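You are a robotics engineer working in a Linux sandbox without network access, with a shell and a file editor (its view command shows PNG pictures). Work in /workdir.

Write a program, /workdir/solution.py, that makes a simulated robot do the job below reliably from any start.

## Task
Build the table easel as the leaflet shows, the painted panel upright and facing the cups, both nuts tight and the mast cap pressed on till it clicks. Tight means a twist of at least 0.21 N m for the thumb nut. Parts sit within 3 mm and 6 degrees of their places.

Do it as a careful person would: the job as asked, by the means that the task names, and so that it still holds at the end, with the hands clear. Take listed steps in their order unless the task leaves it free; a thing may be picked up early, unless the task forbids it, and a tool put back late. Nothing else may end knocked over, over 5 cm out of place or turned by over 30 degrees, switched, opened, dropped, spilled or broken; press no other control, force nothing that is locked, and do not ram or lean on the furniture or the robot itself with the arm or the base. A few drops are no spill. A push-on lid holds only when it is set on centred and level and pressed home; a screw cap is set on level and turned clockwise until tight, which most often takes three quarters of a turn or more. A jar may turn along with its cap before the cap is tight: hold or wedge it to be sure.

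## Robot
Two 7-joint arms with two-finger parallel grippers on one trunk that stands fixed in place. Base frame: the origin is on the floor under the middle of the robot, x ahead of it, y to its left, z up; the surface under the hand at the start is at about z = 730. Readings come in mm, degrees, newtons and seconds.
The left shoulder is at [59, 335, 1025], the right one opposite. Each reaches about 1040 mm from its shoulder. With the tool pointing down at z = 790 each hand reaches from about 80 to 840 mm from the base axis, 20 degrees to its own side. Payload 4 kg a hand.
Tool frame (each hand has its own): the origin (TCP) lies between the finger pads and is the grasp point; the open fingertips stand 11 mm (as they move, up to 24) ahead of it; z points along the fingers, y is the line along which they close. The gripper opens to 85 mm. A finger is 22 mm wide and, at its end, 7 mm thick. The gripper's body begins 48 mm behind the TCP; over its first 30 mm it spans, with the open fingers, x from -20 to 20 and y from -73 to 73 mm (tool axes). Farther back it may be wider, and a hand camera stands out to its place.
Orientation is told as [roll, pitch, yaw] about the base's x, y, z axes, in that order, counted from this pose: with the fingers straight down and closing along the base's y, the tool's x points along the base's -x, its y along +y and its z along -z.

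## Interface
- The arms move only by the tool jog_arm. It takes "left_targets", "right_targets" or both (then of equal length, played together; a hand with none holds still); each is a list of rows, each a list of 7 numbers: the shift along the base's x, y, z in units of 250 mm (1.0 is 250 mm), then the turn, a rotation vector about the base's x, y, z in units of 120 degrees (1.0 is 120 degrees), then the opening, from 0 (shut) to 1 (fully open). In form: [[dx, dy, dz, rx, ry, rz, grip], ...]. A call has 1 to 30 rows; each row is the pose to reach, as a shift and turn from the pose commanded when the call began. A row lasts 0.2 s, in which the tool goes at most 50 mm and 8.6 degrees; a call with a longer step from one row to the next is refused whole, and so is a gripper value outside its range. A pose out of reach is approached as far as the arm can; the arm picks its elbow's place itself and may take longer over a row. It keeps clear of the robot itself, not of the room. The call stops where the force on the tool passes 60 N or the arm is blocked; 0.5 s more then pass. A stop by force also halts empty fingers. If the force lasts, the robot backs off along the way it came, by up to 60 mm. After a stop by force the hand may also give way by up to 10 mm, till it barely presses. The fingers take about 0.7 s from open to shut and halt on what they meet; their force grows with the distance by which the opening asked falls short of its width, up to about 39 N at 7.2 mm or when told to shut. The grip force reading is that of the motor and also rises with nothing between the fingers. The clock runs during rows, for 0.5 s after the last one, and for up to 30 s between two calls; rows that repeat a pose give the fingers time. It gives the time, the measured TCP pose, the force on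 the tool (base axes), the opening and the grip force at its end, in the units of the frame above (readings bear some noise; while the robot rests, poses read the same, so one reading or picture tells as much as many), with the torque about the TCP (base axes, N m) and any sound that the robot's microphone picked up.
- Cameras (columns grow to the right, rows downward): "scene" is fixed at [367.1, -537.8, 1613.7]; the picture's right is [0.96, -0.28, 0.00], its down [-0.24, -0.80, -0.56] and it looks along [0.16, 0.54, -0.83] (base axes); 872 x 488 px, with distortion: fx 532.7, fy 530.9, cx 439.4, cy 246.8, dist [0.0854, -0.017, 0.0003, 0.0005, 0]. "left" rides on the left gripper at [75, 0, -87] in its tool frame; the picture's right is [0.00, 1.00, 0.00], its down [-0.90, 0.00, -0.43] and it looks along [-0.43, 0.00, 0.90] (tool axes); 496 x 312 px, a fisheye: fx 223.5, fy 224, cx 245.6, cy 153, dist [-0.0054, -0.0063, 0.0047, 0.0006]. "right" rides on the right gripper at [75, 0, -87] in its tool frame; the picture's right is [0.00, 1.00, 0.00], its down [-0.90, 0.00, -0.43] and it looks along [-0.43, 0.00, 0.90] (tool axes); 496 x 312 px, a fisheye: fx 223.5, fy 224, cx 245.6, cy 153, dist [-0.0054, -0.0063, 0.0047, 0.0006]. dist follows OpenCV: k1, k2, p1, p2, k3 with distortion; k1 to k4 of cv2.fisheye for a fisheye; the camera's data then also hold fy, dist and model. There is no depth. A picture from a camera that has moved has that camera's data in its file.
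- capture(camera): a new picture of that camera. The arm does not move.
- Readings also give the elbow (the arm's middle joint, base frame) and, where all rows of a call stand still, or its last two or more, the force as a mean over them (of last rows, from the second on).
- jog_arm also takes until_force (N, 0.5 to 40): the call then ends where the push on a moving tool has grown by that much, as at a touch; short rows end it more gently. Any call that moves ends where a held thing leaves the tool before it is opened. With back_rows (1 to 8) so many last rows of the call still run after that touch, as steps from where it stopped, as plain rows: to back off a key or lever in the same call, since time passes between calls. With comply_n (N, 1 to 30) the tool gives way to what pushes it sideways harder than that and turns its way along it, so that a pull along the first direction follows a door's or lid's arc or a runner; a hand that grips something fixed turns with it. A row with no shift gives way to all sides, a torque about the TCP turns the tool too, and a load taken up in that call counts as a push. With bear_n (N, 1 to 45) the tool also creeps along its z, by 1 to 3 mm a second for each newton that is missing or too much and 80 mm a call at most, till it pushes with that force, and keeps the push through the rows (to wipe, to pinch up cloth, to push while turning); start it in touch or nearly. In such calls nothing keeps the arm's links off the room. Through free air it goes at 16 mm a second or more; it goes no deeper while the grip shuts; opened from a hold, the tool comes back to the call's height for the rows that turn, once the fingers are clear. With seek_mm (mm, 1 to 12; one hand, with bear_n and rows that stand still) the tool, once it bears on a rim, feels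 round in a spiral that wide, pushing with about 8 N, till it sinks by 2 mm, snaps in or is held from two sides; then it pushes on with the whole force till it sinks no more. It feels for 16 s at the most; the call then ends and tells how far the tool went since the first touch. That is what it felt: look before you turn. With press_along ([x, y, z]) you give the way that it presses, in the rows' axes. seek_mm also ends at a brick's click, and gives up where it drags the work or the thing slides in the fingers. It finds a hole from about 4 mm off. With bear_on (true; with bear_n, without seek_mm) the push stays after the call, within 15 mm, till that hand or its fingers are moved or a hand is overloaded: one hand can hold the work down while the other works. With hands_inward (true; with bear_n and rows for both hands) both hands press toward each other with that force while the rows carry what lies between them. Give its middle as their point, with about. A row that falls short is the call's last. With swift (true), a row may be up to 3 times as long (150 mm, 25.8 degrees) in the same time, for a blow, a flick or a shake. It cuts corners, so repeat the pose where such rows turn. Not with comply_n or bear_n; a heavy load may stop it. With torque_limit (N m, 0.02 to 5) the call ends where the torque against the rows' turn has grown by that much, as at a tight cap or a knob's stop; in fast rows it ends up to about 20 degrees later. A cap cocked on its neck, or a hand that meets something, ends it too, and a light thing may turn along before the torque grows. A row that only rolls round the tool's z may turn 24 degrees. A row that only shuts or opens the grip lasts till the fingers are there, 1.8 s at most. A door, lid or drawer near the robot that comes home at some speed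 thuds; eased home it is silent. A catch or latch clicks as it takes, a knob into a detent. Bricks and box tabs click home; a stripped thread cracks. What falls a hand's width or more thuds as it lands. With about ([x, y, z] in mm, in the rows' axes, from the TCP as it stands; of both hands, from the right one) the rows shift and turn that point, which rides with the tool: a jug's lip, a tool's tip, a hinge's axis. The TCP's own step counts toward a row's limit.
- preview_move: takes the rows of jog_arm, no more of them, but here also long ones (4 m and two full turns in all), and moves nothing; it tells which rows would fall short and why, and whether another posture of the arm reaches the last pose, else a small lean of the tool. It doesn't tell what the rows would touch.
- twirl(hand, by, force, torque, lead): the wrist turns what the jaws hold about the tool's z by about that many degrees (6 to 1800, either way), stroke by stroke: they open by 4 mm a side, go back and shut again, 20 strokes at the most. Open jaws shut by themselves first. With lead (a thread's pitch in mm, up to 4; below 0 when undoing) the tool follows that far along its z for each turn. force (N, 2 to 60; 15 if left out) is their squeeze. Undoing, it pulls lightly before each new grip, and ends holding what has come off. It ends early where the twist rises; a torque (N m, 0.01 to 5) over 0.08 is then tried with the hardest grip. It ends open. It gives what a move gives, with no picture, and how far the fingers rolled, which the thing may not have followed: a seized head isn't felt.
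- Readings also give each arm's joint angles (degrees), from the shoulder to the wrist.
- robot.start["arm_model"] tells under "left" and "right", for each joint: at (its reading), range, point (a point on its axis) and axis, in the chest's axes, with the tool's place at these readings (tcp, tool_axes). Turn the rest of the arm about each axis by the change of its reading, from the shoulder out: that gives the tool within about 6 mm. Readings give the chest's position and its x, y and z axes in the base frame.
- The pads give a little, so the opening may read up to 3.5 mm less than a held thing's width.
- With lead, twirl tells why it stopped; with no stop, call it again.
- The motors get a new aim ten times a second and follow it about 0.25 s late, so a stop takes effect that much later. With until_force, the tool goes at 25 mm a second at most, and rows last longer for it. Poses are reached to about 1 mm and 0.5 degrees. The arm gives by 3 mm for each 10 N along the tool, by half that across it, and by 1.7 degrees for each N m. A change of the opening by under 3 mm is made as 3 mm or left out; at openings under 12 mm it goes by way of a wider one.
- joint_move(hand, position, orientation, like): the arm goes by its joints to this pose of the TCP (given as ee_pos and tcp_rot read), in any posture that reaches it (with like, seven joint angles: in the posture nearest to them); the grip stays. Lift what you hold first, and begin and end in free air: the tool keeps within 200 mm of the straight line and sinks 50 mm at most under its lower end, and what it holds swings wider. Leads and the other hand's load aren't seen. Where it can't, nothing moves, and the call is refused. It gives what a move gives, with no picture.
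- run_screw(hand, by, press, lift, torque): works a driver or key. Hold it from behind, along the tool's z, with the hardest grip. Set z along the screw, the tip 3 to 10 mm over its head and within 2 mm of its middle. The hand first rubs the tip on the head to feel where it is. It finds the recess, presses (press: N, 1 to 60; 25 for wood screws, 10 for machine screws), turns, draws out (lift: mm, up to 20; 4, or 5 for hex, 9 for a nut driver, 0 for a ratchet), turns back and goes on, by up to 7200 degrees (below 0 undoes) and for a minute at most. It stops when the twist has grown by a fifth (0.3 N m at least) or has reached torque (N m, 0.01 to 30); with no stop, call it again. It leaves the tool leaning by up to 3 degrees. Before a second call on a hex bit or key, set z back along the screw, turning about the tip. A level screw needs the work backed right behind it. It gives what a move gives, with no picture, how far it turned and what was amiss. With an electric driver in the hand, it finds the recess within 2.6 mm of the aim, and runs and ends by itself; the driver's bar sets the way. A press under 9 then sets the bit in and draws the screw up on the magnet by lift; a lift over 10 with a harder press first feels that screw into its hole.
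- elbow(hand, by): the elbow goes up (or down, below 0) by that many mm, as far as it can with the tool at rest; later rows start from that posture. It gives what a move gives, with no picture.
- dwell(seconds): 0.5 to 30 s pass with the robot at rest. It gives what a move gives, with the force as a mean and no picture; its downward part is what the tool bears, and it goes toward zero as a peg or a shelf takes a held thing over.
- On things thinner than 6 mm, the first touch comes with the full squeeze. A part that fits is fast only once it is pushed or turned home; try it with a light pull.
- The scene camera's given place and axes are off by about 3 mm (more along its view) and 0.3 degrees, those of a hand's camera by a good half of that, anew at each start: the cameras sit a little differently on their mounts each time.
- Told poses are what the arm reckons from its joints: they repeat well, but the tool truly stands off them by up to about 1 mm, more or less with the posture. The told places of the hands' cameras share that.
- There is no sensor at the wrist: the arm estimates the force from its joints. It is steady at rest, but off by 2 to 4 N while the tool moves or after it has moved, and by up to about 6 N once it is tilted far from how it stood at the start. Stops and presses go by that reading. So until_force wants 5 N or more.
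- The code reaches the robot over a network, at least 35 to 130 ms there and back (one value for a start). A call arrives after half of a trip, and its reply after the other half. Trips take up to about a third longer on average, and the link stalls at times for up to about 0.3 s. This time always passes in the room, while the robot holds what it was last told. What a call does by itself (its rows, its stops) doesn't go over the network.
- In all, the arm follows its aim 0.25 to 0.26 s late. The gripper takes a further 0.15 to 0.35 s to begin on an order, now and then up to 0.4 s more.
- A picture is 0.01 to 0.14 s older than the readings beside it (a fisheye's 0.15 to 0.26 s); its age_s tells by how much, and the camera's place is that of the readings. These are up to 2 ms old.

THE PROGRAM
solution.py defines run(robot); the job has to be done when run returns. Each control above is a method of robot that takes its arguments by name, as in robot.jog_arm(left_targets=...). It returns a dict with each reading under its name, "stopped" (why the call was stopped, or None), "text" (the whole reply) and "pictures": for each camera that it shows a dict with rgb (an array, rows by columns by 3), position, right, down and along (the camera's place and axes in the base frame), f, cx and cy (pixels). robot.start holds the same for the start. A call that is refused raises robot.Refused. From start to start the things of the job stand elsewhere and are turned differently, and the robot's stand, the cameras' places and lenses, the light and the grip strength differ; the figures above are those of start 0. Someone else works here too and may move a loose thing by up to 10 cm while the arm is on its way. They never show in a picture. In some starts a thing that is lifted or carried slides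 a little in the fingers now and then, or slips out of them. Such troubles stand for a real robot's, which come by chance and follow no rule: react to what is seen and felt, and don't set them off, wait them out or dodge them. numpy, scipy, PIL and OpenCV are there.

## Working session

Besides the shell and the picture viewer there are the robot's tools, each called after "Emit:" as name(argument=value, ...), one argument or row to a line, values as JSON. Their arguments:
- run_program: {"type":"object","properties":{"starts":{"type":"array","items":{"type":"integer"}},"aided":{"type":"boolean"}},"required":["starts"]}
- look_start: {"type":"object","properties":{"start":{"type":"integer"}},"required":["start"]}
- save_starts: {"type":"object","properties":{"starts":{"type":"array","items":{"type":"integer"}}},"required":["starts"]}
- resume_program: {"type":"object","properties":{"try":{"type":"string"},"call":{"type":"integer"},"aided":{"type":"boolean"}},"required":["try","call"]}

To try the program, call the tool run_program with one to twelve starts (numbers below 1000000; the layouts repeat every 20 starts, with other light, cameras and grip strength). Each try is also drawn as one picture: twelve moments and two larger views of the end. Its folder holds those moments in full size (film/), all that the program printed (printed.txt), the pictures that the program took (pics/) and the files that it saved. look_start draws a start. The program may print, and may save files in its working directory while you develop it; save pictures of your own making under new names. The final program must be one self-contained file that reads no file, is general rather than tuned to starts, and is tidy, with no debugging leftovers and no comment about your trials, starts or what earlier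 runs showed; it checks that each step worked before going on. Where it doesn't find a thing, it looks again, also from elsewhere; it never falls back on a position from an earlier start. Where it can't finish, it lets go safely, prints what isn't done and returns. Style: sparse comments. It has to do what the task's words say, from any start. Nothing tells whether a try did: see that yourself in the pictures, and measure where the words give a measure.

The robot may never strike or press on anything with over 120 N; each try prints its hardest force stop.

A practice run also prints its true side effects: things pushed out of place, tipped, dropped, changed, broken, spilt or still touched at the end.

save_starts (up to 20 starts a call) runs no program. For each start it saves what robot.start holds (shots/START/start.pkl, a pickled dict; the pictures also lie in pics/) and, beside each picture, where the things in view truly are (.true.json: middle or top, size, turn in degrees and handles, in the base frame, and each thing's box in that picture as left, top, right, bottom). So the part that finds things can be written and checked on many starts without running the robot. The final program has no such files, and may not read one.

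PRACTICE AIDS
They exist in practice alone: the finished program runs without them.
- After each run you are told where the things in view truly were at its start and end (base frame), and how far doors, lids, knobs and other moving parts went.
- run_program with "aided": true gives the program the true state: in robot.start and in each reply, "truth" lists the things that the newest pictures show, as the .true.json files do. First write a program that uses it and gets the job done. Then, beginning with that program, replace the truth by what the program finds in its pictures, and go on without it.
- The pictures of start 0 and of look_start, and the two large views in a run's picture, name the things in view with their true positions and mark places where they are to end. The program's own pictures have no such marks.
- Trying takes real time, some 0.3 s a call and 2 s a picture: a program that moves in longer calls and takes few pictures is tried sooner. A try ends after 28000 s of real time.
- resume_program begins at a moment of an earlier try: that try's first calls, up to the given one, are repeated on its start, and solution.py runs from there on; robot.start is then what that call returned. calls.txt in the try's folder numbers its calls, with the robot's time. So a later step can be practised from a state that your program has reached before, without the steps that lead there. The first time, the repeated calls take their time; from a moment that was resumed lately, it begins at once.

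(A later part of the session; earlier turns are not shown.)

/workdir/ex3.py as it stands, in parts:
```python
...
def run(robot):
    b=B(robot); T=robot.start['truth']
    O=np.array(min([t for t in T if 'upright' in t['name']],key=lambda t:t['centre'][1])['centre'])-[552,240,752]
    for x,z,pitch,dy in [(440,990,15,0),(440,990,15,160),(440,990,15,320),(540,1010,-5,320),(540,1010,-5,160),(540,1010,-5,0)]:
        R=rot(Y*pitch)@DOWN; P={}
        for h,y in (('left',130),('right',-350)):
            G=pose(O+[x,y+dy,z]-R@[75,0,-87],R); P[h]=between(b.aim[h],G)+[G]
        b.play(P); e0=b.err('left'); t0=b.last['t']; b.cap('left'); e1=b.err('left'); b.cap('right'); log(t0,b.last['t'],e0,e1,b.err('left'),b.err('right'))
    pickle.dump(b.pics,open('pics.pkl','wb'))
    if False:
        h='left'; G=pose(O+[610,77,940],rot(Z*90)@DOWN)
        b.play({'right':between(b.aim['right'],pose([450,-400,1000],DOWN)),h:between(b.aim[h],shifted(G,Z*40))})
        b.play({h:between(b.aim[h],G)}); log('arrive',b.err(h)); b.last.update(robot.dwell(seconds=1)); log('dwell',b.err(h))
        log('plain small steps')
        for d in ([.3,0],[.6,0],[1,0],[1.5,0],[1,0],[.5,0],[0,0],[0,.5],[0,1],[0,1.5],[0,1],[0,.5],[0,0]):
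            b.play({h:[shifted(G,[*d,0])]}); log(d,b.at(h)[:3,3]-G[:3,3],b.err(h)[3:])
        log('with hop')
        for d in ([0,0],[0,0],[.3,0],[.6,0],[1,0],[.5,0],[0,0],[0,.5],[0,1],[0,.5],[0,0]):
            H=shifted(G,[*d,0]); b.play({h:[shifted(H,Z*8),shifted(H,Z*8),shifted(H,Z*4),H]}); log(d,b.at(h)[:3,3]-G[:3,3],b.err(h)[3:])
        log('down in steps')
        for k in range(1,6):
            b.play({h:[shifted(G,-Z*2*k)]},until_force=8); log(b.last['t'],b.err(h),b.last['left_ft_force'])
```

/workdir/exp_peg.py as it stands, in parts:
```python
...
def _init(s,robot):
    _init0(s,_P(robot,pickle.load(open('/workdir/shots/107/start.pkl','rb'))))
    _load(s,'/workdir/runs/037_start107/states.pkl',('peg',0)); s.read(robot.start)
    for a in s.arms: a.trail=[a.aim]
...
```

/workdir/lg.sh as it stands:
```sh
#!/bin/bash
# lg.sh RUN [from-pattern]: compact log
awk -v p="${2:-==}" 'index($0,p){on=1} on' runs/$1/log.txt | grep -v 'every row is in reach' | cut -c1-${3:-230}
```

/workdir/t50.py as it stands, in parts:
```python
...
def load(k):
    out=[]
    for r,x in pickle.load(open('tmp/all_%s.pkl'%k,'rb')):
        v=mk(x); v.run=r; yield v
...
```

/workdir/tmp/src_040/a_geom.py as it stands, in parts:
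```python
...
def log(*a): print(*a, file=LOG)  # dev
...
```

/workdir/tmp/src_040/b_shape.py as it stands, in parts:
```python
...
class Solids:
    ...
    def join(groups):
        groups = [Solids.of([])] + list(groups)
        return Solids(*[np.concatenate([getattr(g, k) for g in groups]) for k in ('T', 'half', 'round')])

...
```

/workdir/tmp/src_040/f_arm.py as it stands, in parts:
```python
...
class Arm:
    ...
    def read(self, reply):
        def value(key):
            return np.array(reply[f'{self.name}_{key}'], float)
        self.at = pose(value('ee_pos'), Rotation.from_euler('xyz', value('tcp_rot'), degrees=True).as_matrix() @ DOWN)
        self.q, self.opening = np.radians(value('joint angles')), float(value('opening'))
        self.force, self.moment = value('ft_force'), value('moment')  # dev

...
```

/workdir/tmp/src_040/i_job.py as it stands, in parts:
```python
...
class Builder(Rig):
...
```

```bash
cd /workdir; cat runs/042_start118/printed.txt | cut -c1-600; ls runs/042_start118; for s in 118 126; do bash lg.sh 040_start$s "== ('peg', -1" 130 | head -22; done
```

```text
calls.txt
film
film.png
log.txt
pics
printed.txt
solution.py
== ('peg', -1) t=159.3 cpu=73 mem=173
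plan ('peg', -1) right w15.2 [  0.   0. -12.] c14.4 (z[ 0.3 -0.  -1. ] x[-1.   0.  -0.3] s429) (z[ 0.3  0.5 -0.8] x[-1.   0.1 -0.2
162 take #[26] peg m0.65 [ 0.6  0.4  0.1  0.   0.  -0.1]
   grip 16.0 15.2 [-0.01 -0.14  0.27 -0.11 -0.11  0.13] [-0.01 -0.04  0.17]
170 sight #[28] peg m0.71 upright m0.64 hold [-0.4  0.  -0.3  0.  -0.1  0. ] site [-0.3 -0.7 -0.5  0.   0.1  0.3]
171 sight #[29] peg m0.65 upright m0.60 hold [-0.   0.1 -0.  -0.   0.  -0.2] site [-0.5 -0.   0.2 -0.1 -0.   0.2]
175 probe #[30] peg m0.56 upright m0.57 False depth 10.8/11.0 yield 0.5 [-0.6  1.  -1.1]
178 probe #[31] peg m0.62 upright m0.53 False depth 31.2/31.0 yield 0.7 [ 0.4 -0.3  1.5]
   shoved 12.5 False (0.31584435019189755, 0.43967182345075656) [-3.  -0.2 -0.7]
185 done #[32] peg m0.54 [ 1.   0.1  0.3 -0.   0.1 -0. ]
== ('peg', 1) t=185.1 cpu=75 mem=173
plan ('peg', 1) left w15.2 [  0.   0. -12.] c14.4 (z[ 0.3  0.  -1. ] x[-1.  -0.  -0.3] s576) (z[ 0.3  0.5 -0.8] x[-1.   0.1 -0.2] 
193 take #[33] peg m0.65 [ 1.1  0.6  0.2 -0.   0.  -0.3]
   grip 16.0 15.2 [ 0.46 -0.02  0.6   0.   -0.18  0.02] [ 0.46 -0.02  0.6 ]
202 sight #[35] peg m0.71 upright m0.61 hold [ 0.2 -0.1  0.1  0.   0.   0.2] site [-0.   1.3 -0.2 -0.1 -0.  -0.1]
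204 sight #[36] peg m0.66 upright m0.59 hold [-0. -0. -0. -0. -0. -0.] site [ 0.3  0.3  0.1 -0.1 -0.  -0.2]
208 probe #[37] peg m0.62 upright m0.62 False depth 11.0/11.0 yield -0.5 [0.4 0.7 0.4]
210 probe #[38] peg m0.68 upright m0.44 False depth 29.9/31.0 yield -0.3 [-3.  -0.7  1.6]
   shoved 15.0 False (1.7370468831089072, 0.47491874984315097) [-3.4  0.2  0.2]
   STOP stopped in row 2 (left hand): the held thing left the tool; the commanded pose is now the measured one []
220 done #[39] peg m0.55 [ 1.3 -0.   0.1 -0.   0.  -0.4]
== ('ledge', 0) t=220.0 cpu=77 mem=173
== ('peg', -1) t=147.0 cpu=79 mem=174
   unwound left [ -1.  18.  35.  77. -11.  88. 155.] [-43.  20. -28.  75.   9.  88. 136.] 3.7s (0.36055512754640207, 0.29999999999
plan ('peg', -1) right w15.2 [  0.   0. -12.] c14.4 (z[ 0.3  0.  -1. ] x[-1.  -0.  -0.3] s360) (z[ 0.3 -0.5 -0.8] x[-1.  -0.1 -0.2
158 take #[26] peg m0.58 [ 0.2  0.4  0.  -0.  -0.1 -0.6]
   grip 15.9 15.2 [ 0.09 -0.08  0.45  0.18 -0.06  0.19] [-0.01 -0.18  0.25]
165 sight #[28] peg m0.75 upright m0.64 hold [-0.5 -0.1 -0.4  0.1 -0.1  0.2] site [ 0.4  0.1  0.1  0.  -0.   0. ]
167 sight #[29] peg m0.67 upright m0.59 hold [-0.  -0.  -0.  -0.  -0.1 -0. ] site [ 0.4 -0.2 -0.  -0.1  0.   0.2]
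171 probe #[30] peg m0.59 upright m0.66 False depth 11.3/11.0 yield -0.7 [-1.7 -0.6  1.4]
174 probe #[31] peg m0.67 upright m0.66 False depth 30.3/31.0 yield -0.7 [-0.9 -0.1  0.8]
   shoved 13.5 False (1.1819567418545325, 0.3548690615951462) [-4.3 -0.2  0.6]
   STOP stopped in row 2 (right hand): the held thing left the tool; the commanded pose is now the measured one []
183 done #[32] peg m0.59 [ 0.6 -0.8 -0.1  0.  -0.   0.4]
== ('peg', 1) t=183.3 cpu=81 mem=174
plan ('peg', 1) right w15.2 [  0.   0. -12.] c14.4 (z[ 0.3  0.  -1. ] x[-1.  -0.  -0.3] s332) (z[ 0.3  0.5 -0.8] x[-1.   0.1 -0.2]
186 take #[33] peg m0.61 [ 0.2 -0.1  0.  -0.  -0.1 -0.6]
   grip 15.9 15.2 [ 0.3   0.09  0.26 -0.19 -0.02  0.15] [ 0.3  -0.11 -0.04]
194 sight #[35] peg m0.71 upright m0.65 hold [-0.3 -0.1 -0.2  0.   0.   0.1] site [-0.2  0.2 -0.   0.1 -0.  -0.1]
196 sight #[36] peg m0.73 upright m0.70 hold [-0.  0. -0. -0. -0. -0.] site [-0.1 -0.1  0.1 -0.  -0.   0.1]
200 probe #[37] peg m0.63 upright m0.55 False depth 11.6/11.0 yield 0.2 [-0.6  1.4  0.3]
203 probe #[38] peg m0.66 upright m0.60 False depth 30.7/31.0 yield 0.2 [-1.  -1.1  0.9]
   shoved 13.5 False (0.9392854827072963, 0.1282129208796714) [-2.1 -2.4  1.8]
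   STOP stopped in row 2 (right hand): the held thing left the tool; the commanded pose is now the measured one []
```

Emit:
resume_program(
  try="040_start118",
  call=150,
  aided=true,
)

```text
start 118: the program ran to its end; ended at 247 s after 1 calls; force stops 0; side effects: easel ledge is still touched; picture: runs/044_start118/film.png
truly, at the start (base frame, mm): easel upright middle [552.0, 290.0, 752.0], turned -90.0 degrees; thick washer middle [415.0, -85.0, 752.0], turned -90.0 degrees; white water cup middle [392.0, -306.0, 759.0], turned 121.0 degrees; easel upright middle [552.0, 346.0, 752.0], turned -90.0 degrees; thick washer middle [415.0, -135.0, 752.0], turned -90.0 degrees; white water cup middle [726.0, -149.0, 747.0], turned 36.0 degrees; dark peg middle [503.0, -75.0, 750.0], turned -90.0 degrees; dark peg middle [503.0, -127.0, 750.0], turned -90.0 degrees; dark peg middle [487.0, -179.0, 750.0], turned -90.0 degrees; grooved ledge middle [425.0, 105.0, 757.0], turned -90.0 degrees; easel cross rail middle [565.0, 407.0, 753.0], turned 9.0 degrees; short mast middle [462.0, 477.0, 749.0], turned -90.0 degrees; painted panel middle [648.0, -195.0, 817.0], turned -90.0 degrees; panel clamp middle [404.0, 375.0, 749.0], turned 76.0 degrees; thumb nut middle [366.0, -117.0, 742.0], turned -17.0 degrees; thumb nut middle [568.0, -221.0, 749.0], turned 94.0 degrees
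truly, at the end (base frame, mm): easel upright middle [610.0, 15.0, 850.0], turned -92.0 degrees; thick washer middle [415.0, -85.0, 752.0], turned -90.0 degrees; white water cup middle [392.0, -306.0, 759.0], turned 121.0 degrees; easel upright middle [611.0, 195.0, 850.0], turned -88.0 degrees; thick washer middle [415.0, -135.0, 752.0], turned -90.0 degrees; white water cup middle [726.0, -149.0, 747.0], turned 36.0 degrees; dark peg middle [576.0, 21.0, 775.0], turned -75.0 degrees; dark peg middle [487.0, -179.0, 750.0], turned -91.0 degrees; grooved ledge middle [599.0, 104.0, 934.0], turned -90.0 degrees; easel cross rail middle [565.0, 407.0, 753.0], turned 9.0 degrees; short mast middle [462.0, 477.0, 749.0], turned -90.0 degrees; painted panel middle [647.0, -195.0, 817.0], turned -90.0 degrees; panel clamp middle [404.0, 375.0, 749.0], turned 76.0 degrees; thumb nut middle [366.0, -117.0, 742.0], turned -18.0 degrees; thumb nut middle [568.0, -221.0, 749.0], turned 94.0 degrees; mast cap middle [559.0, 530.0, 753.0], turned 13.0 degrees
```

```bash
cd /workdir; for r in 041 042 043 044; do cat runs/${r}_start118/log.txt | grep '^start \[' | cut -c1-400; done
```

```text
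start [('pright', [610.0, 15.0, 850.0], 0, -90.0), ('pright', [610.0, 195.0, 850.0], 0, -90.0), ('rk peg', [576.0, 21.0, 775.0], 82, -75.0), ('rk peg', [607.0, 195.0, 800.0], 93, -91.0), (' ledge', [602.0, 105.0, 917.0], 4, -90.0)]
start [('pright', [609.0, 15.0, 850.0], 1, -92.0), ('pright', [610.0, 195.0, 850.0], 1, -89.0), ('rk peg', [576.0, 21.0, 775.0], 82, -75.0), ('rk peg', [607.0, 195.0, 800.0], 94, -89.0), (' ledge', [597.0, 106.0, 932.0], 16, -90.0)]
start [('pright', [610.0, 15.0, 850.0], 0, -90.0), ('pright', [611.0, 195.0, 850.0], 0, -90.0), ('rk peg', [608.0, 16.0, 799.0], 90, -90.0), ('rk peg', [609.0, 196.0, 799.0], 90, -90.0), (' ledge', [545.0, 107.0, 990.0], 16, -90.0)]
start [('pright', [610.0, 15.0, 850.0], 0, -92.0), ('pright', [611.0, 195.0, 850.0], 0, -88.0), ('rk peg', [576.0, 21.0, 775.0], 82, -75.0), (' ledge', [599.0, 104.0, 934.0], 16, -90.0)]
```

Emit:
resume_program(
  try="040_start118",
  call=149,
  aided=true,
)

```text
start 118: the program ran to its end; ended at 243 s after 1 calls; force stops 0; side effects: easel ledge is still touched; picture: runs/045_start118/film.png
truly, at the start (base frame, mm): easel upright middle [552.0, 290.0, 752.0], turned -90.0 degrees; thick washer middle [415.0, -85.0, 752.0], turned -90.0 degrees; white water cup middle [392.0, -306.0, 759.0], turned 121.0 degrees; easel upright middle [552.0, 346.0, 752.0], turned -90.0 degrees; thick washer middle [415.0, -135.0, 752.0], turned -90.0 degrees; white water cup middle [726.0, -149.0, 747.0], turned 36.0 degrees; dark peg middle [503.0, -75.0, 750.0], turned -90.0 degrees; dark peg middle [503.0, -127.0, 750.0], turned -90.0 degrees; dark peg middle [487.0, -179.0, 750.0], turned -90.0 degrees; grooved ledge middle [425.0, 105.0, 757.0],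 turned -90.0 degrees; easel cross rail middle [565.0, 407.0, 753.0], turned 9.0 degrees; short mast middle [462.0, 477.0, 749.0], turned -90.0 degrees; painted panel middle [648.0, -195.0, 817.0], turned -90.0 degrees; panel clamp middle [404.0, 375.0, 749.0], turned 76.0 degrees; thumb nut middle [366.0, -117.0, 742.0], turned -17.0 degrees; thumb nut middle [568.0, -221.0, 749.0], turned 94.0 degrees
truly, at the end (base frame, mm): easel upright middle [610.0, 15.0, 850.0], turned -90.0 degrees; thick washer middle [415.0, -85.0, 752.0], turned -90.0 degrees; white water cup middle [392.0, -306.0, 759.0], turned 121.0 degrees; easel upright middle [611.0, 195.0, 850.0], turned -90.0 degrees; thick washer middle [415.0, -135.0, 752.0], turned -90.0 degrees; white water cup middle [726.0, -149.0, 747.0], turned 36.0 degrees; dark peg middle [608.0, 16.0, 799.0], turned -90.0 degrees; dark peg middle [487.0, -179.0, 750.0], turned -91.0 degrees; grooved ledge middle [598.0, 104.0, 977.0], turned -90.0 degrees; easel cross rail middle [565.0, 407.0, 753.0], turned 9.0 degrees; short mast middle [462.0, 477.0, 749.0], turned -90.0 degrees; painted panel middle [647.0, -195.0, 817.0], turned -90.0 degrees; panel clamp middle [404.0, 375.0, 749.0], turned 76.0 degrees; thumb nut middle [366.0, -117.0, 742.0], turned -18.0 degrees; thumb nut middle [568.0, -221.0, 749.0], turned 94.0 degrees; easel base middle [576.0, 105.0, 755.0], turned -90.0 degrees
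```

```bash
cd /workdir; for r in 045; do cat runs/${r}_start118/log.txt | grep '^start \[' | cut -c1-400; done
```

```text
start [('pright', [610.0, 15.0, 850.0], 0, -90.0), ('pright', [611.0, 195.0, 850.0], 0, -90.0), ('rk peg', [608.0, 16.0, 799.0], 90, -90.0), (' ledge', [598.0, 104.0, 977.0], 16, -90.0)]
```

```bash
cd /workdir && cat nv.py | head -30; cat > t70.py <<'E'
import glob,pickle,numpy as np,sys
def notes(p):
    with open(p,'rb') as f:
        while True:
            try: yield pickle.load(f)
            except EOFError: return
for d in sorted(glob.glob('runs/02[0-7]_start*'))+sorted(glob.glob('runs/019_start*')):
    try: ns=[(n['n'],n['tag'],n['truth'],[k for k,T,m in n['things'] if m]) for n in notes(d+'/notes.pkl')]
    except FileNotFoundError: continue
    last={}; out=[]
    for n,tag,tr,ks in ns:
        if not tr: continue
        posts=sorted([q for q in tr if q['name'].endswith('upright') and q['centre'][2]>840 and q['centre'][2]<853],key=lambda q:q['centre'][1])
        if len(posts)==2: P=posts
        elif not last: continue
        for i,p in enumerate(P):
            c=[q for q in tr if q['name'].endswith('peg') and abs(q['centre'][1]-p['centre'][1])<25 and abs(q['centre'][0]-p['centre'][0])<60 and 765<q['centre'][2]<805]
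            pp=[q for q in posts if abs(q['centre'][1]-p['centre'][1])<20]
            if not c or not pp: continue
            r=c[0]['centre'][0]-pp[0]['centre'][0]
            if i in last and last[i][0]>-12 and r<last[i][0]-1.5: out.append('%d: %s#%d(%s)->%s#%d(%s) %.0f->%.0f'%(i,last[i][2],last[i][1],last[i][3],tag,n,ks[0] if ks else '',last[i][0],r))
            last[i]=(r,n,tag,ks[0] if ks else '')
    if last: print(d[5:],'; '.join(out))
E
python t70.py | awk 'NF>1' | cut -c1-260; python t70.py | wc -l
```

```text
# helpers to replay the notes of a run
from dev import *
class N: pass
def notes(run):
    out=[]; M={}
    with open('/workdir/runs/%s/notes.pkl'%run,'rb') as f:
        while True:
            try: d=pickle.load(f)
            except EOFError: break
            focal,centre,bend,told,err,grey=d['cam']; m=Mount(); m.grey=grey
            pic=dict(rgb=cv2.imdecode(d['png'],1),f=focal[0],fy=focal[1],cx=centre[0],cy=centre[1],dist=bend,position=told[:3,3],right=told[:3,0],down=told[:3,1],along=told[:3,2])
            v=View(pic,d['tool'],d['width'],m); m.error=err; m.grey=v.grey=grey; v.truth=d['truth']; v.number=d['n']; v.tag=d['tag']; v.before=d.get('before')
            v.things=[Thing(k,T) for k,T,_ in d['things']]; v.focus=[t for t,x in zip(v.things,d['things']) if x[2]]
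            out.append(v)
    return out
def pick(V,n): return [v for v in V if v.number==n][-1]
def show(run,nums,size=560,pad=25,extra=()):
    V=notes(run); ims=[]
    for n in nums:
        v=pick(V,n); im=draw(v,v.focus+[t for t in v.things if t.kind in extra],crop=v.focus[:1],others=v.things,pad=pad,size=size).copy()
        cv2.putText(im,'%d %s'%(n,v.tag),(3,15),0,.5,(255,255,255),1); ims.append(im)
    sheet(ims)
if __name__=='__main__':
    show(sys.argv[1],list(map(int,sys.argv[2].split(','))),*map(int,sys.argv[3:]))
020_start1 0: sight#40(ledge)->angled#41(ledge) -2->-4
020_start14 1: sight#96(upright)->sight#97(upright) -2->-4
020_start16 1: sight#80(upright)->done#81(nut) -1->-3
020_start2 0: angled#66(ledge)->done#67(ledge) -3->-7
020_start3 1: probe#46(upright)->sight#47(upright) -10->-38; 1: probe#49(upright)->sight#50(upright) -8->-37
020_start9 1: sight#82(nut)->done#83(nut) -2->-4
021_start16 1: angled#54(ledge)->done#55(ledge) -2->-4
021_start19 1: sight#80(upright)->done#81(nut) -2->-4
021_start4 1: sight#85(upright)->done#86(nut) -2->-4
021_start7 0: probe#27(upright)->sight#28(upright) -8->-36
024_start12 0: probe#40(upright)->done#41(peg) -3->-6
024_start17 0: sight#52(ledge)->angled#53(ledge) -2->-4
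024_start2 0: probe#99(rail)->sight#100(rail) -1->-3; 1: probe#99(rail)->sight#100(rail) -2->-4
024_start23 1: sight#53(upright)->done#54(rail) -3->-6
024_start29 0: probe#96(rail)->sight#97(rail) 0->-3; 1: probe#96(rail)->sight#97(rail) 0->-3
025_start49 1: sight#45(ledge)->angled#46(ledge) -2->-4
025_start51 0: sight#40(upright)->probe#41(upright) -2->-9
025_start56 1: sight#54(ledge)->angled#55(ledge) -2->-4
025_start57 0: probe#39(upright)->done#40(peg) -2->-4
025_start59 1: angled#50(ledge)->done#51(ledge) -2->-8
026_start62 0: angled#50(ledge)->done#51(ledge) -3->-5
026_start63 0: sight#44(ledge)->angled#45(ledge) -2->-4
026_start64 1: sight#45(ledge)->sight#46(ledge) -2->-4
026_start66 0: sight#46(ledge)->angled#47(ledge) -2->-5
026_start67 0: sight#40(ledge)->angled#41(ledge) -2->-4
026_start73 0: sight#46(ledge)->angled#47(ledge) -2->-5
026_start74 0: probe#94(rail)->sight#95(rail) -1->-3; 1: probe#94(rail)->sight#95(rail) -1->-3; 0: probe#96(rail)->sight#97(rail) -1->-3; 0: probe#98(rail)->sight#99(rail) 0->-3; 0: probe#100(rail)->sight#101(rail) -1->-3; 0: probe#102(rail)->sight#103(rail) 0
027_start0 1: angled#47(ledge)->done#48(ledge) -2->-4
027_start10 1: sight#80(upright)->angled#81(ledge) -2->-5
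027_start18 1: take#53(ledge)->recover#55() -2->-4; 1: again#118(nut)->tight#119(nut) -3->-5
027_start3 1: sight#53(ledge)->angled#54(ledge) -2->-4
019_start0 1: angled#37(ledge)->sight#38(ledge) -3->-5; 0: angled#39(ledge)->sight#40(ledge) -4->-6; 1: angled#39(ledge)->sight#40(ledge) -5->-7; 0: angled#41(ledge)->sight#42(ledge) -6->-8
019_start14 1: sight#46(ledge)->angled#47(ledge) -3->-5; 0: angled#49(ledge)->angled#51(ledge) 0->-2; 0: stage#53(ledge)->inspect#54(ledge) -3->-5; 1: sight#63(ledge)->angled#64(ledge) -1->-4
64
```

```bash
cd /workdir && cat > exp_pop.py <<'E'
def _b(s):
    r=s.robot; last=[None]
    r.capture(camera='scene')
    def say(tag,rep):
        st=[(q['name'][-3:],[int(c) for c in q['centre']],q.get('tilt'),int(q.get('yaw'))) for q in rep['truth'] if q['name'].endswith(('peg','upright')) and q['centre'][2]>760]
        L=[[int(c) for c in q['centre']] for q in rep['truth'] if q['name'].endswith('ledge')]
        if st!=last[0]: log(tag,rep.get('t'),L,str(st).replace("'",'').replace(' ',''),rep.get('left_ft_force'),rep.get('stopped'))
        last[0]=st
    def go(d,n=1,**o):
        rows=[list(np.array(d)*(i+1)/n/250)+[0,0,0,0] for i in range(n)]
        rep=r.jog_arm(left_targets=rows,**o); say(str(d),rep); return rep
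    exec(open('/workdir/exp_pop2.py').read(),dict(go=go,log=log,np=np,r=r,say=say))
Builder.build=_b
Builder.leave=lambda s:None
class _P:
    def __init__(s,r,st): s._r=r; s.start=st
    def __getattr__(s,k): return getattr(s._r,k)
_init0=Builder.__init__
Builder.__init__=lambda s,robot:_init0(s,_P(robot,__import__('pickle').load(open('/workdir/shots/107/start.pkl','rb'))))
E
cat > exp_pop2.py <<'E'
go((0,0,0))
for i in range(11): go((0,0,-3.9),until_force=7)
log('down')
for k in range(4):
    go((0,0,43),11,until_force=15); log('up')
    go((0,0,-43),11,until_force=7); log('down')
E
```

```text
(no output)
```

Emit:
resume_program(
  try="040_start118",
  call=149,
  aided=true,
)

```text
start 118: the program ran to its end; ended at 274 s after 21 calls; force stops 0; side effects: easel ledge is still touched; picture: runs/046_start118/film.png
truly, at the start (base frame, mm): easel upright middle [552.0, 290.0, 752.0], turned -90.0 degrees; thick washer middle [415.0, -85.0, 752.0], turned -90.0 degrees; white water cup middle [392.0, -306.0, 759.0], turned 121.0 degrees; easel upright middle [552.0, 346.0, 752.0], turned -90.0 degrees; thick washer middle [415.0, -135.0, 752.0], turned -90.0 degrees; white water cup middle [726.0, -149.0, 747.0], turned 36.0 degrees; dark peg middle [503.0, -75.0, 750.0], turned -90.0 degrees; dark peg middle [503.0, -127.0, 750.0], turned -90.0 degrees; dark peg middle [487.0, -179.0, 750.0], turned -90.0 degrees; grooved ledge middle [425.0, 105.0, 757.0], turned -90.0 degrees; easel cross rail middle [565.0, 407.0, 753.0], turned 9.0 degrees; short mast middle [462.0, 477.0, 749.0], turned -90.0 degrees; painted panel middle [648.0, -195.0, 817.0], turned -90.0 degrees; panel clamp middle [404.0, 375.0, 749.0], turned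 76.0 degrees; thumb nut middle [366.0, -117.0, 742.0], turned -17.0 degrees; thumb nut middle [568.0, -221.0, 749.0], turned 94.0 degrees
truly, at the end (base frame, mm): easel upright middle [610.0, 16.0, 850.0], turned -90.0 degrees; thick washer middle [415.0, -85.0, 752.0], turned -90.0 degrees; white water cup middle [392.0, -306.0, 759.0], turned 121.0 degrees; easel upright middle [610.0, 195.0, 850.0], turned -90.0 degrees; thick washer middle [415.0, -135.0, 752.0], turned -90.0 degrees; white water cup middle [726.0, -149.0, 747.0], turned 36.0 degrees; dark peg middle [605.0, 16.0, 800.0], turned -92.0 degrees; dark peg middle [487.0, -179.0, 750.0], turned -91.0 degrees; grooved ledge middle [597.0, 105.0, 934.0], turned -90.0 degrees; easel cross rail middle [565.0, 407.0, 753.0], turned 9.0 degrees; short mast middle [462.0, 477.0, 749.0], turned -90.0 degrees; painted panel middle [647.0, -195.0, 817.0], turned -90.0 degrees; panel clamp middle [404.0, 375.0, 749.0], turned 76.0 degrees; thumb nut middle [366.0, -117.0, 742.0], turned -18.0 degrees; thumb nut middle [568.0, -221.0, 749.0], turned 94.0 degrees; easel base middle [576.0, 105.0, 755.0], turned -90.0 degrees
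```

```bash
cd /workdir && cat runs/046_start118/log.txt | cut -c1-260 | head -40
```

```text
start None
(0, 0, 0) 243.7 [[598, 104, 977]] [(ght,[610,15,850],0,-90),(ght,[611,195,850],0,-90),(peg,[608,16,799],90,-90)] [0.5, 0.2, -0.5] None
down
(0, 0, 43) 254.7 [[599, 104, 977]] [(ght,[610,16,850],0,-91),(ght,[611,195,850],0,-90),(peg,[605,16,800],92,-92)] [-0.5, 0.2, -3.5] None
up
(0, 0, -43) 257.4 [[598, 104, 934]] [(ght,[610,16,850],0,-91),(ght,[611,195,850],0,-90),(peg,[605,16,800],93,-92)] [-0.5, 0.1, -1.4] None
down
up
down
(0, 0, 43) 265.7 [[598, 105, 977]] [(ght,[610,16,850],0,-90),(ght,[611,195,850],0,-90),(peg,[605,16,800],93,-92)] [-0.4, -0.3, -2.2] None
up
down
up
(0, 0, -43) 273.9 [[597, 105, 934]] [(ght,[610,16,850],0,-90),(ght,[610,195,850],1,-90),(peg,[605,16,800],94,-92)] [-0.5, 0.3, -1.2] None
down
END 0.0 []
```

```bash
cd /workdir && for r in 040_start126 025_start44; do bash lg.sh $r "== ('ledge'" 110 | sed '/== (.rail/q' | head -24; done; grep -n '' runs/040_start126/calls.txt | awk '$2>222 && $2<262' | cut -d: -f2 | tr '\n' ';'
```

```text
== ('ledge', 0) t=212.4 cpu=83 mem=174
214 pegs #[40] peg m0.63 peg m0.53
plan ('ledge', 0) left w50 [-7.  0. 10.] c7.7 (z[-0.   0.1 -1. ] x[0.  1.  0.1] s458) (z[-0.   0.1 -1. ] x[-0.
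228 take #[41] ledge m0.75 [-0.5  0.4 -0.  -0.2  0.1 -0.1]
   grip 50.1 50 [-0.22  0.46 -0.06  0.23 -0.11 -0.07] [-0.12  0.26 -0.06]
237 sight #[43] ledge m0.50 upright m0.00 upright m0.63 hold [ 0.5  0.1  0.3  0.1  0.5 -0.2] site [-1.8  0.8 -
239 sight #[44] ledge m0.52 upright m0.00 upright m0.59 hold [ 0.  -0.  -0.  -0.   0.2  0. ] site [ 0.6  0.4  
   landed True 0.5 0.5 [-0.3  0.5  0.3] [-0.04 -0.09  0.18]
   peck 0.0 0.1 sunk 5.0 [-0.6  1.4  3.4] [-0.07 -0.55  0.05]
   drawn 3.3 [-1.2  1.  -2.6] [-0.15 -0.38 -0.07]
256 angled #[45] ledge m0.61 False [12.05 13.07] [-1.   1.2 -0.8] [-0.14 -0.29 -0.01]
   home False left -0.9 off [0.2 0.4 0. ] [-1.3 -0.5  1.2] [ 0.19 -0.29  0.02]
   moved ledge 160 222 565 1 [-0.6  1.4 -0.2  4.1  0.  -0. ]
264 done #[46] ledge m0.15 [-0.5  1.8 -0.2  4.1  0.  -0.1]
   shown base 617 1551
267 again #[47] ledge m0.18
   moved base -17 189 1365 4 [-1.  -2.1 -0.  -0.   0.  -1. ]
   moved ledge 211 271 654 20 [-2.5 -4.6 -0.2  1.1  0.6  1. ]
276 again #[48] ledge m0.27
== ('rail', 0) t=276.2 cpu=88 mem=174
== ('ledge', 0) t=395.2 cpu=43 mem=199
plan ('ledge', 0) right w50 [-7. 11. 10.] c8.4 (z[ 0.  -0.1 -1. ] x[ 0.1 -1.   0.1] s415) (z[ 0.  -0.1 -1. ] x
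408 take #[61] ledge m0.74 e[ 0.3  0.3 -0.1] t0/0 [ 0.1  0.3  0.   0.2  0.1 -0. ]
   grip 50.0 50 [-0.06  0.58  0.31  0.04 -0.21  0.07]
   STOP stopped in row 4 (right hand): the held thing left the tool; the commanded pose is now the measured on
ledge (0.84, 0.9, 320, -23, 756, 0, True)
433 recover #[63, 64] ledge m0.85 e[ 0.3 -0.  -0.1] t0/0
   unwound right [ 11.  22.  55.  77. -18.  90. 162.] [-44.  20. -29.  75.  10.  88. 136.] 4.5s (0.50990195135
450 inspect #[65, 66] ledge m0.81 e[-0.1 -0.1 -0.1] t0/0
plan ('ledge', 0) right w50 [-7. 11. 10.] c8.4 (z[ 0.  -0.1 -1. ] x[ 0.1 -1.   0.1] s433) (z[ 0.  -0.1 -1. ] x
458 take #[67] ledge m0.76 e[-0.1 -0.2 -0.2] t0/0 [ 0.1 -0.  -0.   0.2  0.2  0.1]
   grip 50.0 50 [-0.31  0.2   0.07  0.11  0.18  0.13]
   STOP stopped in row 4 (right hand): the held thing left the tool; the commanded pose is now the measured on
ledge (0.84, 0.95, 344, -24, 756, 0, True)
483 recover #[69, 70] ledge m0.83 e[ 0.9  0.6 -0.2] t0/0
   unwound right [  7.  21.  48.  77. -15.  89. 159.] [-43.  20. -28.  75.   9.  88. 136.] 4.2s (0.60827625302
500 inspect #[71, 72] ledge m0.76 e[ 0.5  0.3 -0.2] t0/0
plan ('ledge', 0) right w50 [-7. 11. 10.] c8.4 (z[ 0.  -0.1 -1. ] x[ 0.1 -1.   0.1] s448) (z[ 0.  -0.1 -1. ] x
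508 take #[73] ledge m0.76 e[ 0.7  0.6 -0.1] t0/0 [0.2 0.3 0.  0.2 0.2 0.1]
   grip 50.0 50 [-0.43  0.13  0.47  0.17 -0.2   0.17]
517 sight #[75] ledge m0.62 e[-0.2  0.1 -0.3] t15/15 upright m0.52 e[0.4 0.5 0. ] t0/0 upright m0.00 e[ 0.3  0
519 sight #[76] ledge m0.65 e[-0.2 -0.1 -0.1] t15/15 upright m0.57 e[ 0.3 -0.1 -0. ] t0/0 upright m0.00 e[ 0.9
   landed True 0.7 0.6 [-0.3 -0.7 -0.2] [ 0.11 -0.14  0.06]
   peck 0.0 0.5 sunk 5.0 [0.6 0.6 3.7] [-0.03 -0.11  0.13]
134 226.1 s jog_arm;135 228.0 s jog_arm;136 228.1 s preview_move;137 228.2 s capture;138 229.2 s jog_arm;139 231.2 s jog_arm;140 233.3 s jog_arm;141 233.4 s capture;142 234.6 s jog_arm;143 236.6 s jog_arm;144 236.7 s preview_move;145 236.7 s capture;146 238.7 s jog_arm;147 238.8 s capture;148 242.4 s jog_arm;149 243.4 s jog_arm;150 244.4 s jog_arm;151 247.3 s jog_arm;152 248.7 s jog_arm;153 251.1 s jog_arm;154 253.2 s jog_arm;155 256.2 s jog_arm;156 256.3 s capture;157 261.5 s jog_arm;
```

```bash
cd /workdir && echo "say('start',r.capture(camera='scene'))" > exp_pop2.py; python - <<'E'
import pickle
with open('/workdir/runs/025_start44/notes.pkl','rb') as f:
    last=None
    while True:
        try: n=pickle.load(f)
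        except EOFError: break
        if n['n']>82: break
        s=[[int(c) for c in q['centre']] for q in n['truth'] or [] if q['name'].endswith('peg')]
        if s!=last and n['n']>40: print(n['n'],n['tag'],s)
        last=s
E
```

```text
Traceback (most recent call last):
  File "<stdin>", line 2, in <module>
FileNotFoundError: [Errno 2] No such file or directory: '/workdir/runs/025_start44/notes.pkl'
```

Emit:
resume_program(
  try="040_start126",
  call=148,
  aided=true,
)

```text
start 126: the program ran to its end; ended at 243 s after 2 calls; force stops 0; side effects: easel ledge is still touched; picture: runs/047_start126/film.png
truly, at the start (base frame, mm): easel upright middle [502.0, 240.0, 752.0], turned -90.0 degrees; thick washer middle [365.0, -135.0, 752.0], turned -90.0 degrees; white water cup middle [459.0, -304.0, 759.0], turned -84.0 degrees; easel upright middle [502.0, 296.0, 752.0], turned -90.0 degrees; thick washer middle [365.0, -185.0, 752.0], turned -90.0 degrees; white water cup middle [551.0, -315.0, 759.0], turned -45.0 degrees; dark peg middle [453.0, -125.0, 750.0], turned -90.0 degrees; dark peg middle [453.0, -177.0, 750.0], turned -90.0 degrees; dark peg middle [437.0, -229.0, 750.0], turned -90.0 degrees; grooved ledge middle [375.0, 55.0, 757.0], turned -90.0 degrees; easel cross rail middle [490.0, 360.0, 753.0], turned 0.0 degrees; short mast middle [412.0, 427.0, 749.0], turned -90.0 degrees; painted panel middle [598.0, -245.0, 817.0], turned -90.0 degrees; panel clamp middle [373.0, 497.0, 743.0], turned -25.0 degrees; thumb nut middle [390.0, -273.0, 749.0], turned -95.0 degrees; thumb nut middle [352.0, -227.0, 749.0], turned -13.0 degrees
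truly, at the end (base frame, mm): easel upright middle [561.0, -35.0, 850.0], turned -90.0 degrees; thick washer middle [365.0, -135.0, 752.0], turned -90.0 degrees; white water cup middle [459.0, -304.0, 759.0], turned -84.0 degrees; easel upright middle [561.0, 145.0, 850.0], turned -90.0 degrees; thick washer middle [365.0, -185.0, 752.0], turned -90.0 degrees; white water cup middle [551.0, -315.0, 759.0], turned -45.0 degrees; dark peg middle [559.0, -35.0, 799.0], turned -90.0 degrees; dark peg middle [559.0, 145.0, 799.0], turned -89.0 degrees; dark peg middle [437.0, -229.0, 750.0], turned -91.0 degrees; grooved ledge middle [550.0, 55.0, 934.0], turned -90.0 degrees; easel cross rail middle [490.0, 360.0, 753.0], turned 0.0 degrees; short mast middle [412.0, 427.0, 749.0], turned -90.0 degrees; painted panel middle [597.0, -245.0, 817.0], turned -90.0 degrees; panel clamp middle [373.0, 497.0, 743.0], turned -25.0 degrees; thumb nut middle [390.0, -273.0, 749.0], turned -95.0 degrees; thumb nut middle [352.0, -227.0, 749.0], turned -13.0 degrees
```

Emit:
resume_program(
  try="040_start126",
  call=151,
  aided=true,
)

```text
start 126: the program ran to its end; ended at 248 s after 2 calls; force stops 0; side effects: easel ledge is still touched; picture: runs/048_start126/film.png
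truly, at the start (base frame, mm): easel upright middle [502.0, 240.0, 752.0], turned -90.0 degrees; thick washer middle [365.0, -135.0, 752.0], turned -90.0 degrees; white water cup middle [459.0, -304.0, 759.0], turned -84.0 degrees; easel upright middle [502.0, 296.0, 752.0], turned -90.0 degrees; thick washer middle [365.0, -185.0, 752.0], turned -90.0 degrees; white water cup middle [551.0, -315.0, 759.0], turned -45.0 degrees; dark peg middle [453.0, -125.0, 750.0], turned -90.0 degrees; dark peg middle [453.0, -177.0, 750.0], turned -90.0 degrees; dark peg middle [437.0, -229.0, 750.0], turned -90.0 degrees; grooved ledge middle [375.0, 55.0, 757.0], turned -90.0 degrees; easel cross rail middle [490.0, 360.0, 753.0], turned 0.0 degrees; short mast middle [412.0, 427.0, 749.0], turned -90.0 degrees; painted panel middle [598.0, -245.0, 817.0], turned -90.0 degrees; panel clamp middle [373.0, 497.0, 743.0], turned -25.0 degrees; thumb nut middle [390.0, -273.0, 749.0], turned -95.0 degrees; thumb nut middle [352.0, -227.0, 749.0], turned -13.0 degrees
truly, at the end (base frame, mm): easel upright middle [561.0, -35.0, 850.0], turned -90.0 degrees; thick washer middle [365.0, -135.0, 752.0], turned -90.0 degrees; white water cup middle [459.0, -304.0, 759.0], turned -84.0 degrees; easel upright middle [560.0, 145.0, 850.0], turned -89.0 degrees; thick washer middle [365.0, -185.0, 752.0], turned -90.0 degrees; white water cup middle [551.0, -315.0, 759.0], turned -45.0 degrees; dark peg middle [559.0, -35.0, 800.0], turned -90.0 degrees; dark peg middle [437.0, -229.0, 750.0], turned -91.0 degrees; grooved ledge middle [548.0, 57.0, 929.0], turned -90.0 degrees; easel cross rail middle [490.0, 360.0, 753.0], turned 0.0 degrees; short mast middle [412.0, 427.0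, 749.0], turned -90.0 degrees; painted panel middle [597.0, -245.0, 817.0], turned -90.0 degrees; panel clamp middle [373.0, 497.0, 743.0], turned -25.0 degrees; thumb nut middle [390.0, -273.0, 749.0], turned -95.0 degrees; thumb nut middle [352.0, -227.0, 749.0], turned -13.0 degrees; mast cap middle [620.0, 470.0, 753.0], turned -14.0 degrees
```

```bash
cd /workdir; grep -h '^start' runs/04[78]_start126/log.txt | cut -c1-250
```

```text
start None
start None [[550, 55, 934]] [(ght,[561,-35,850],0,-90),(ght,[561,145,850],0,-90),(peg,[559,-35,799],90,-90),(peg,[559,145,799],90,-89)] None None
start None
start None [[548, 57, 929]] [(ght,[561,-35,850],1,-90),(ght,[560,145,850],0,-89),(peg,[559,-35,800],91,-90)] None None
```

Emit:
resume_program(
  try="040_start126",
  call=156,
  aided=true,
)

```text
start 126: the program ran to its end; ended at 257 s after 2 calls; force stops 0; side effects: easel ledge is still touched; picture: runs/049_start126/film.png
truly, at the start (base frame, mm): easel upright middle [502.0, 240.0, 752.0], turned -90.0 degrees; thick washer middle [365.0, -135.0, 752.0], turned -90.0 degrees; white water cup middle [459.0, -304.0, 759.0], turned -84.0 degrees; easel upright middle [502.0, 296.0, 752.0], turned -90.0 degrees; thick washer middle [365.0, -185.0, 752.0], turned -90.0 degrees; white water cup middle [551.0, -315.0, 759.0], turned -45.0 degrees; dark peg middle [453.0, -125.0, 750.0], turned -90.0 degrees; dark peg middle [453.0, -177.0, 750.0], turned -90.0 degrees; dark peg middle [437.0, -229.0, 750.0], turned -90.0 degrees; grooved ledge middle [375.0, 55.0, 757.0], turned -90.0 degrees; easel cross rail middle [490.0, 360.0, 753.0], turned 0.0 degrees; short mast middle [412.0, 427.0, 749.0], turned -90.0 degrees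; painted panel middle [598.0, -245.0, 817.0], turned -90.0 degrees; panel clamp middle [373.0, 497.0, 743.0], turned -25.0 degrees; thumb nut middle [390.0, -273.0, 749.0], turned -95.0 degrees; thumb nut middle [352.0, -227.0, 749.0], turned -13.0 degrees
truly, at the end (base frame, mm): easel upright middle [562.0, -35.0, 850.0], turned -90.0 degrees; thick washer middle [365.0, -135.0, 752.0], turned -90.0 degrees; white water cup middle [459.0, -304.0, 759.0], turned -84.0 degrees; easel upright middle [561.0, 145.0, 850.0], turned -89.0 degrees; thick washer middle [365.0, -185.0, 752.0], turned -90.0 degrees; white water cup middle [551.0, -315.0, 759.0], turned -45.0 degrees; dark peg middle [523.0, -34.0, 775.0], turned -66.0 degrees; dark peg middle [437.0, -229.0, 750.0], turned -91.0 degrees; grooved ledge middle [553.0, 55.0, 917.0], turned -90.0 degrees; easel cross rail middle [490.0, 360.0, 753.0], turned 0.0 degrees; short mast middle [412.0, 427.0, 749.0], turned -90.0 degrees; painted panel middle [597.0, -245.0, 817.0], turned -90.0 degrees; panel clamp middle [373.0, 497.0, 743.0], turned -25.0 degrees; thumb nut middle [390.0, -273.0, 749.0], turned -95.0 degrees; thumb nut middle [352.0, -227.0, 749.0], turned -13.0 degrees; easel base middle [526.0, 55.0, 755.0], turned -90.0 degrees
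```

```bash
cd /workdir; grep -h '^start N.*\[' runs/049_start126/log.txt | cut -c1-250; cat src/g_plan.py
```

```text
start None [[553, 55, 917]] [(ght,[562,-35,850],0,-90),(ght,[561,145,850],0,-89),(peg,[523,-34,775],82,-66)] None None


# ---------------------------------------------------------------- grips and plans

# For each kind: the closing axes with the widths across them, the spots to grip, and how far the tips go past a spot.
HOLDS = {
    'upright': ([(Y, 20), (X, 20)], [(0, 0, 80), (0, 0, 105), (0, 0, 128)], (0, 4, 8)),
    'mast': ([(Y, 22), (X, 14)], [(0, 0, 32), (0, 0, 42)], (-3, -1, 2, 5)),
    'peg': ([(X, 15.2)], [(0, 0, -9), (0, 0, -12)], (2.5, 4, 6)),
    'ledge': ([(X, 50)], [(-7, y, 10) for y in (0, -11, 11, -23, 23)], (-2, 1, 7)),
    'rail': ([(X, 26), (Z, 22)], [(0, y, 11) for y in (0, -25, 25, -45, 45)], (2, 8)),
    'washer': ([(X, 22)], [(0, 0, 2)], (1.5, 3.5, 5)),
    'nut': ([(X, 26.7)], [(0, 0, 8.5), (0, 0, 11)], (1, 3, 6)),
    'cap': ([(X, 21)], [(0, 0, 7), (0, 0, 10)], (1, 3, 5)),
    'cup': ([(X, 38)], [(0, 0, 18), (0, 0, 25)], (4, 8)),
    'panel': ([(X, 4)], [(0, y, z) for y in (-46, -36, 36, 46) for z in (138, 120)], (8,)),
    'clamp': ([(Y, 40), (X, 52)], [(-12, 0, 6), (-18, 0, 6)], (-1, 2, 5)),
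}
PAD = grid((-9.5, 10), (-36, -1), 1.5, 0.).reshape(-1, 3)[:, [0, 2, 1]]


class Grip:
    def __init__(self, shape, width, spot, depth, R, inside):
        self.width, self.spot = width, np.array(spot, float)
        self.T = pose(self.spot + R[:, 2] * (depth - tip(width)), R)
        pads = [place(self.T, PAD + Z * tip(width) + Y * s * (width / 2 - .15)) for s in SIDES]
        contact, balls = pads[0][inside(pads[0]) & inside(pads[1])], hand_balls(width + 3)
        self.cost = np.inf
        if len(contact) >= 5 and (shape.bulk.distance(place(self.T, balls[:, :3])) > balls[:, 3:]).all():
            firm = norm(contact - contact.mean(0)).mean()
            self.cost = 40 / firm + norm(cross(contact.mean(0) - shape.middle, R[:, 1])) / 8


def approaches(kind, axis, step):
    """The tool's axes all around a closing axis."""
    return [rot(axis * a) @ swing(Y, axis) @ rot(Z * flip) for flip in (180, 0)[kind in ROUND:] for a in np.arange(0, 360, step)]


@functools.lru_cache(None)
def grips(kind):
    shape, step = SHAPES[kind], {'rail': 15, 'clamp': 15, 'panel': 15, 'ledge': 3.75}.get(kind, 7.5)
    found = [Grip(shape, width, spot, depth, R, shape.holds)
             for (axis, width), spot, depth in itertools.product(*HOLDS[kind]) for R in approaches(kind, axis, step)]
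    return [grip for grip in found if grip.cost < 40]


def pinches(thing, slack=.8):
    """Poorer grips across a part or any block of it, also off the pads' middle, as low as the ground or a step in it allows."""
    shape, up, found = thing.shape, thing.T[2, :3], []
    blocks = np.r_[np.stack([shape.solids.T[:, :3, 3], shape.solids.half], 1), [[shape.middle, np.ptp(shape.hull, axis=0) / 2]]]
    axes = (unit(cross(up + X * 1e-4, Z)), Z) if thing.kind in ROUND else (X, Y, Z)
    for (centre, half), axis in itertools.product(blocks[np.unique(blocks.round(), True, axis=0)[1]], axes):
        along, width, slope = np.eye(3)[np.argmax(half * (axis < .99))], 2 * norm(half * axis), abs(axis @ up)
        spots = centre + np.outer(ticks(half @ along, 30), along) if width < 70 and slope < .6 else []
        for spot, aside, R in itertools.product(spots, (-8, -4, 0, 4, 8), approaches(thing.kind, axis, 7.5 if thing.kind in ROUND else 15)):
            spot, sink = spot + R[:, 0] * aside, -R[:, 2] @ up
            height = spot @ up - (shape.hull @ up).min() - 10.5 * abs(R[:, 0] @ up) - (width / 2 + 7) * slope - .3
            for depth in {min((height - step) / sink, 6) for step in (0, 4, 8, 12, 26)} if sink > .2 else ():
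                if depth > -12:
                    found.append(Grip(shape, width, spot, depth, R, lambda p: shape.bulk.distance(p).min(1) < slack))
                    found[-1].cost += abs(aside) / 2 + 70 * abs(R[:, 0] @ up) * (thing.kind == 'washer')
    return [grip for grip in found if grip.cost < 40]


def twins(kind):
    """The turns that leave a part as it was."""
    if kind in ROUND:
        turns = [rot(Z * a) for a in range(0, 360, 15)]
    else:
        turns = [rot(Z * a) for a in ((0, 180) if kind in ('upright', 'mast', 'rail') else (0,))]
    return np.array([pose(R=R) for R in turns])


def strain(arm, tools):
    """How ill the tool poses suit the arm."""
    lean = np.degrees(np.arccos(np.clip(-tools[..., 2, 2], -1, 1)))
    stretch, outward = arm.stretch(tools), unit((tools[..., :3, 3] - arm.shoulder) * [1, 1, 0])
    cost = (lean / 22) ** 2 + 14 * ramp(stretch, 650, REACH) ** 3 + 1.5 * np.sum(tools[..., :3, 0] * outward, -1)
    cost += 8 * ramp(-np.sum(tools[..., :3, 2] * outward, -1), .4, .9) + 3 * ramp(-tools[..., 1, 3] * arm.side, -100, 250)
    return np.where((stretch < REACH) & (stretch > 270) & (lean < 100) & (tools[..., 1, 3] * arm.side > -260), cost, np.inf)


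def gape(room, grip, tool, extras=(14, 9)):
    """An opening with which the empty hand can come to this pose or leave it, or None."""
    if room.admits(hand_balls(grip.width), [tool], .6):
        for extra in extras:
            width = min(85, max(grip.width + extra, 12))
            if room.admits(hand_balls(width), [backed(tool, d) for d in (0, 7, 15, 25, 40, STANDOFF)], [.6, 1, 1.5, 2, 3, 4]):
                return width


class Plan:
    """Which hand takes a thing how, and how it turns it on the way. Poses are the part's unless they are named tool."""

    def __init__(self, arm, grip, taken, given, gapes):
        self.arm, self.grip, self.taken, self.given, self.gapes = arm, grip, taken, given, gapes


def righted(T, share=1.):
    """A leaning panel's pose, turned toward the upright in its slot."""
    return turned(T, rotvec(swing(T[:3, 2], Z)) * share, place(T, Z * 10))


def freed(thing, tool):
    """Where the hand starts to lift a thing. A leaning panel would jam in its feet."""
    return righted(thing.T) @ inv(thing.T) @ tool if thing.kind == 'panel' else tool


def lifted(arm, thing, tool):
    return arm.within_reach(shifted(freed(thing, tool), Z * (45 if thing.kind == 'panel' else 30)), REACH)


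def withdrawn(arm, tool):
    return arm.within_reach(backed(tool), REACH, 262)


def plan(arms, room, thing, track, tries=40, options=None):
    """A way to take a thing and to bring it along a track of poses, or None."""
    options, same = options or grips(thing.kind), twins(thing.kind)
    tools = same[None] @ np.array([g.T for g in options])[:, None]
    takes, gives, track = thing.T @ tools, track[-1] @ tools, np.array(track)
    start = track[0] @ tools
    ranked = []
    for n, arm in enumerate(arms):
        take = strain(arm, takes) + np.array([g.cost for g in options])[:, None]
        give = np.mean([strain(arm, T @ tools) for T in track], 0) + taste(thing.kind, tools)
        for k in np.flatnonzero(np.isfinite(take.min(1) + give.min(1))):
            cost = take[k][:, None] + give[k] - 1.2 * np.einsum('ia,ja->ij', takes[k, :, :3, 0], gives[k, :, :3, 0])
            i, j = np.nonzero(np.isfinite(cost))
            ranked.append(np.column_stack([cost[i, j], np.full((len(i), 2), (n, k)), i, j]))
    ranked = np.vstack([np.zeros((0, 5))] + ranked)
    whole = Room([thing], room.groups)
    own = Room([thing])

    @functools.lru_cache(None)
    def can_take(k, i):
        width = gape(room, options[k], takes[k, i])
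        if width and own.admits(hand_balls(width), [backed(takes[k, i], d) for d in (10, 25, STANDOFF)]):
            rising = [shifted(freed(thing, takes[k, i]), Z * d) for d in (8, 18, 30)]
            if room.admits(hand_balls(options[k].width), rising, 6 if thing.kind == 'panel' else 1):
                return width

    @functools.lru_cache(None)
    def can_give(k, j):
        width = gape(room, options[k], gives[k, j])
        way = chain(track, 12)
        if width and room.admits(hand_balls(options[k].width), np.array([track[0]] + way) @ tools[k, j], 1):
            return width

    @functools.lru_cache(None)
    def reached(n, k, i):
        arm, tool = arms[n], takes[k, i]
        return arm.route(arm.q, arm.aim, backed(tool), hand_balls(can_take(k, i)), whole, [tool, lifted(arm, thing, tool)])[1]

    failures = {}
    for n, k, i, j in ranked[np.argsort(ranked[:, 0]), 1:].astype(int).tolist():
        if not (can_take(k, i) and can_give(k, j)):
            continue
        ends = [(n, end, *np.round(T[:3, [0, 2]] * 2).ravel()) for end, T in enumerate((takes[k, i], gives[k, j]))]
        if max(failures.get(end, 0) for end in ends) > 2:
            continue
        arm, grip, q = arms[n], options[k], reached(n, k, i)
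        if q is not None:
            balls = np.vstack([hand_balls(grip.width), load_balls(thing, inv(tools[k, i]))])
            then = [*track[1:] @ tools[k, j], withdrawn(arm, gives[k, j])]
            if arm.route(q, lifted(arm, thing, takes[k, i]), start[k, j], balls, room, then)[0]:
                return Plan(arm, grip, tools[k, i], tools[k, j], (can_take(k, i), can_give(k, j)))
        end = ends[reached(n, k, i) is not None]
        failures[end] = failures.get(end, 0) + 1
        tries -= 1
        if not tries:
            break


def plan_slide(arms, room, thing, slides, options, tries=40):
    """A way to pinch a thing and the tool's poses along one of the slides, or None."""
    same, whole = twins(thing.kind), Room([thing], room.groups)
    tools = same[None] @ np.reshape([g.T for g in options], (-1, 1, 4, 4))
    costs = np.array([strain(arm, thing.T @ tools) for arm in arms]) + np.array([g.cost for g in options])[:, None]
    for n, k, i in np.argwhere(costs < np.inf)[np.argsort(costs[costs < np.inf])]:
        arm, grip, tool = arms[n], options[k], thing.T @ tools[k, i]
        width = gape(room, grip, tool, (9, 6))
        if width and whole.admits(hand_balls(width), [backed(tool, d) for d in (10, 25, STANDOFF)]):
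            for path in ([shifted(tool, shift) for shift in slide] for slide in slides):
                if room.admits(hand_balls(grip.width), chain(path, 10)) and gape(room, grip, path[-1], (9,)):
                    if arm.route(arm.q, arm.aim, backed(tool), hand_balls(width), whole, [tool, *path])[0]:
                        return Plan(arm, grip, tools[k, i], tools[k, i], (width, max(grip.width + 9, 12))), path
                    tries -= 1
                    break
        if not tries:
            break


def taste(kind, tools):
    """What speaks against a way of holding a part while it goes in, apart from the arm's strain."""
    cost = np.zeros(tools.shape[:2])
    if kind in ('upright', 'mast'):
        cost += 10 * ramp(tools[..., 2, 0], -.2, .2)
    if kind in ('nut', 'cap'):
        cost += 25 * (1 + tools[..., 2, 2])
    return cost
```

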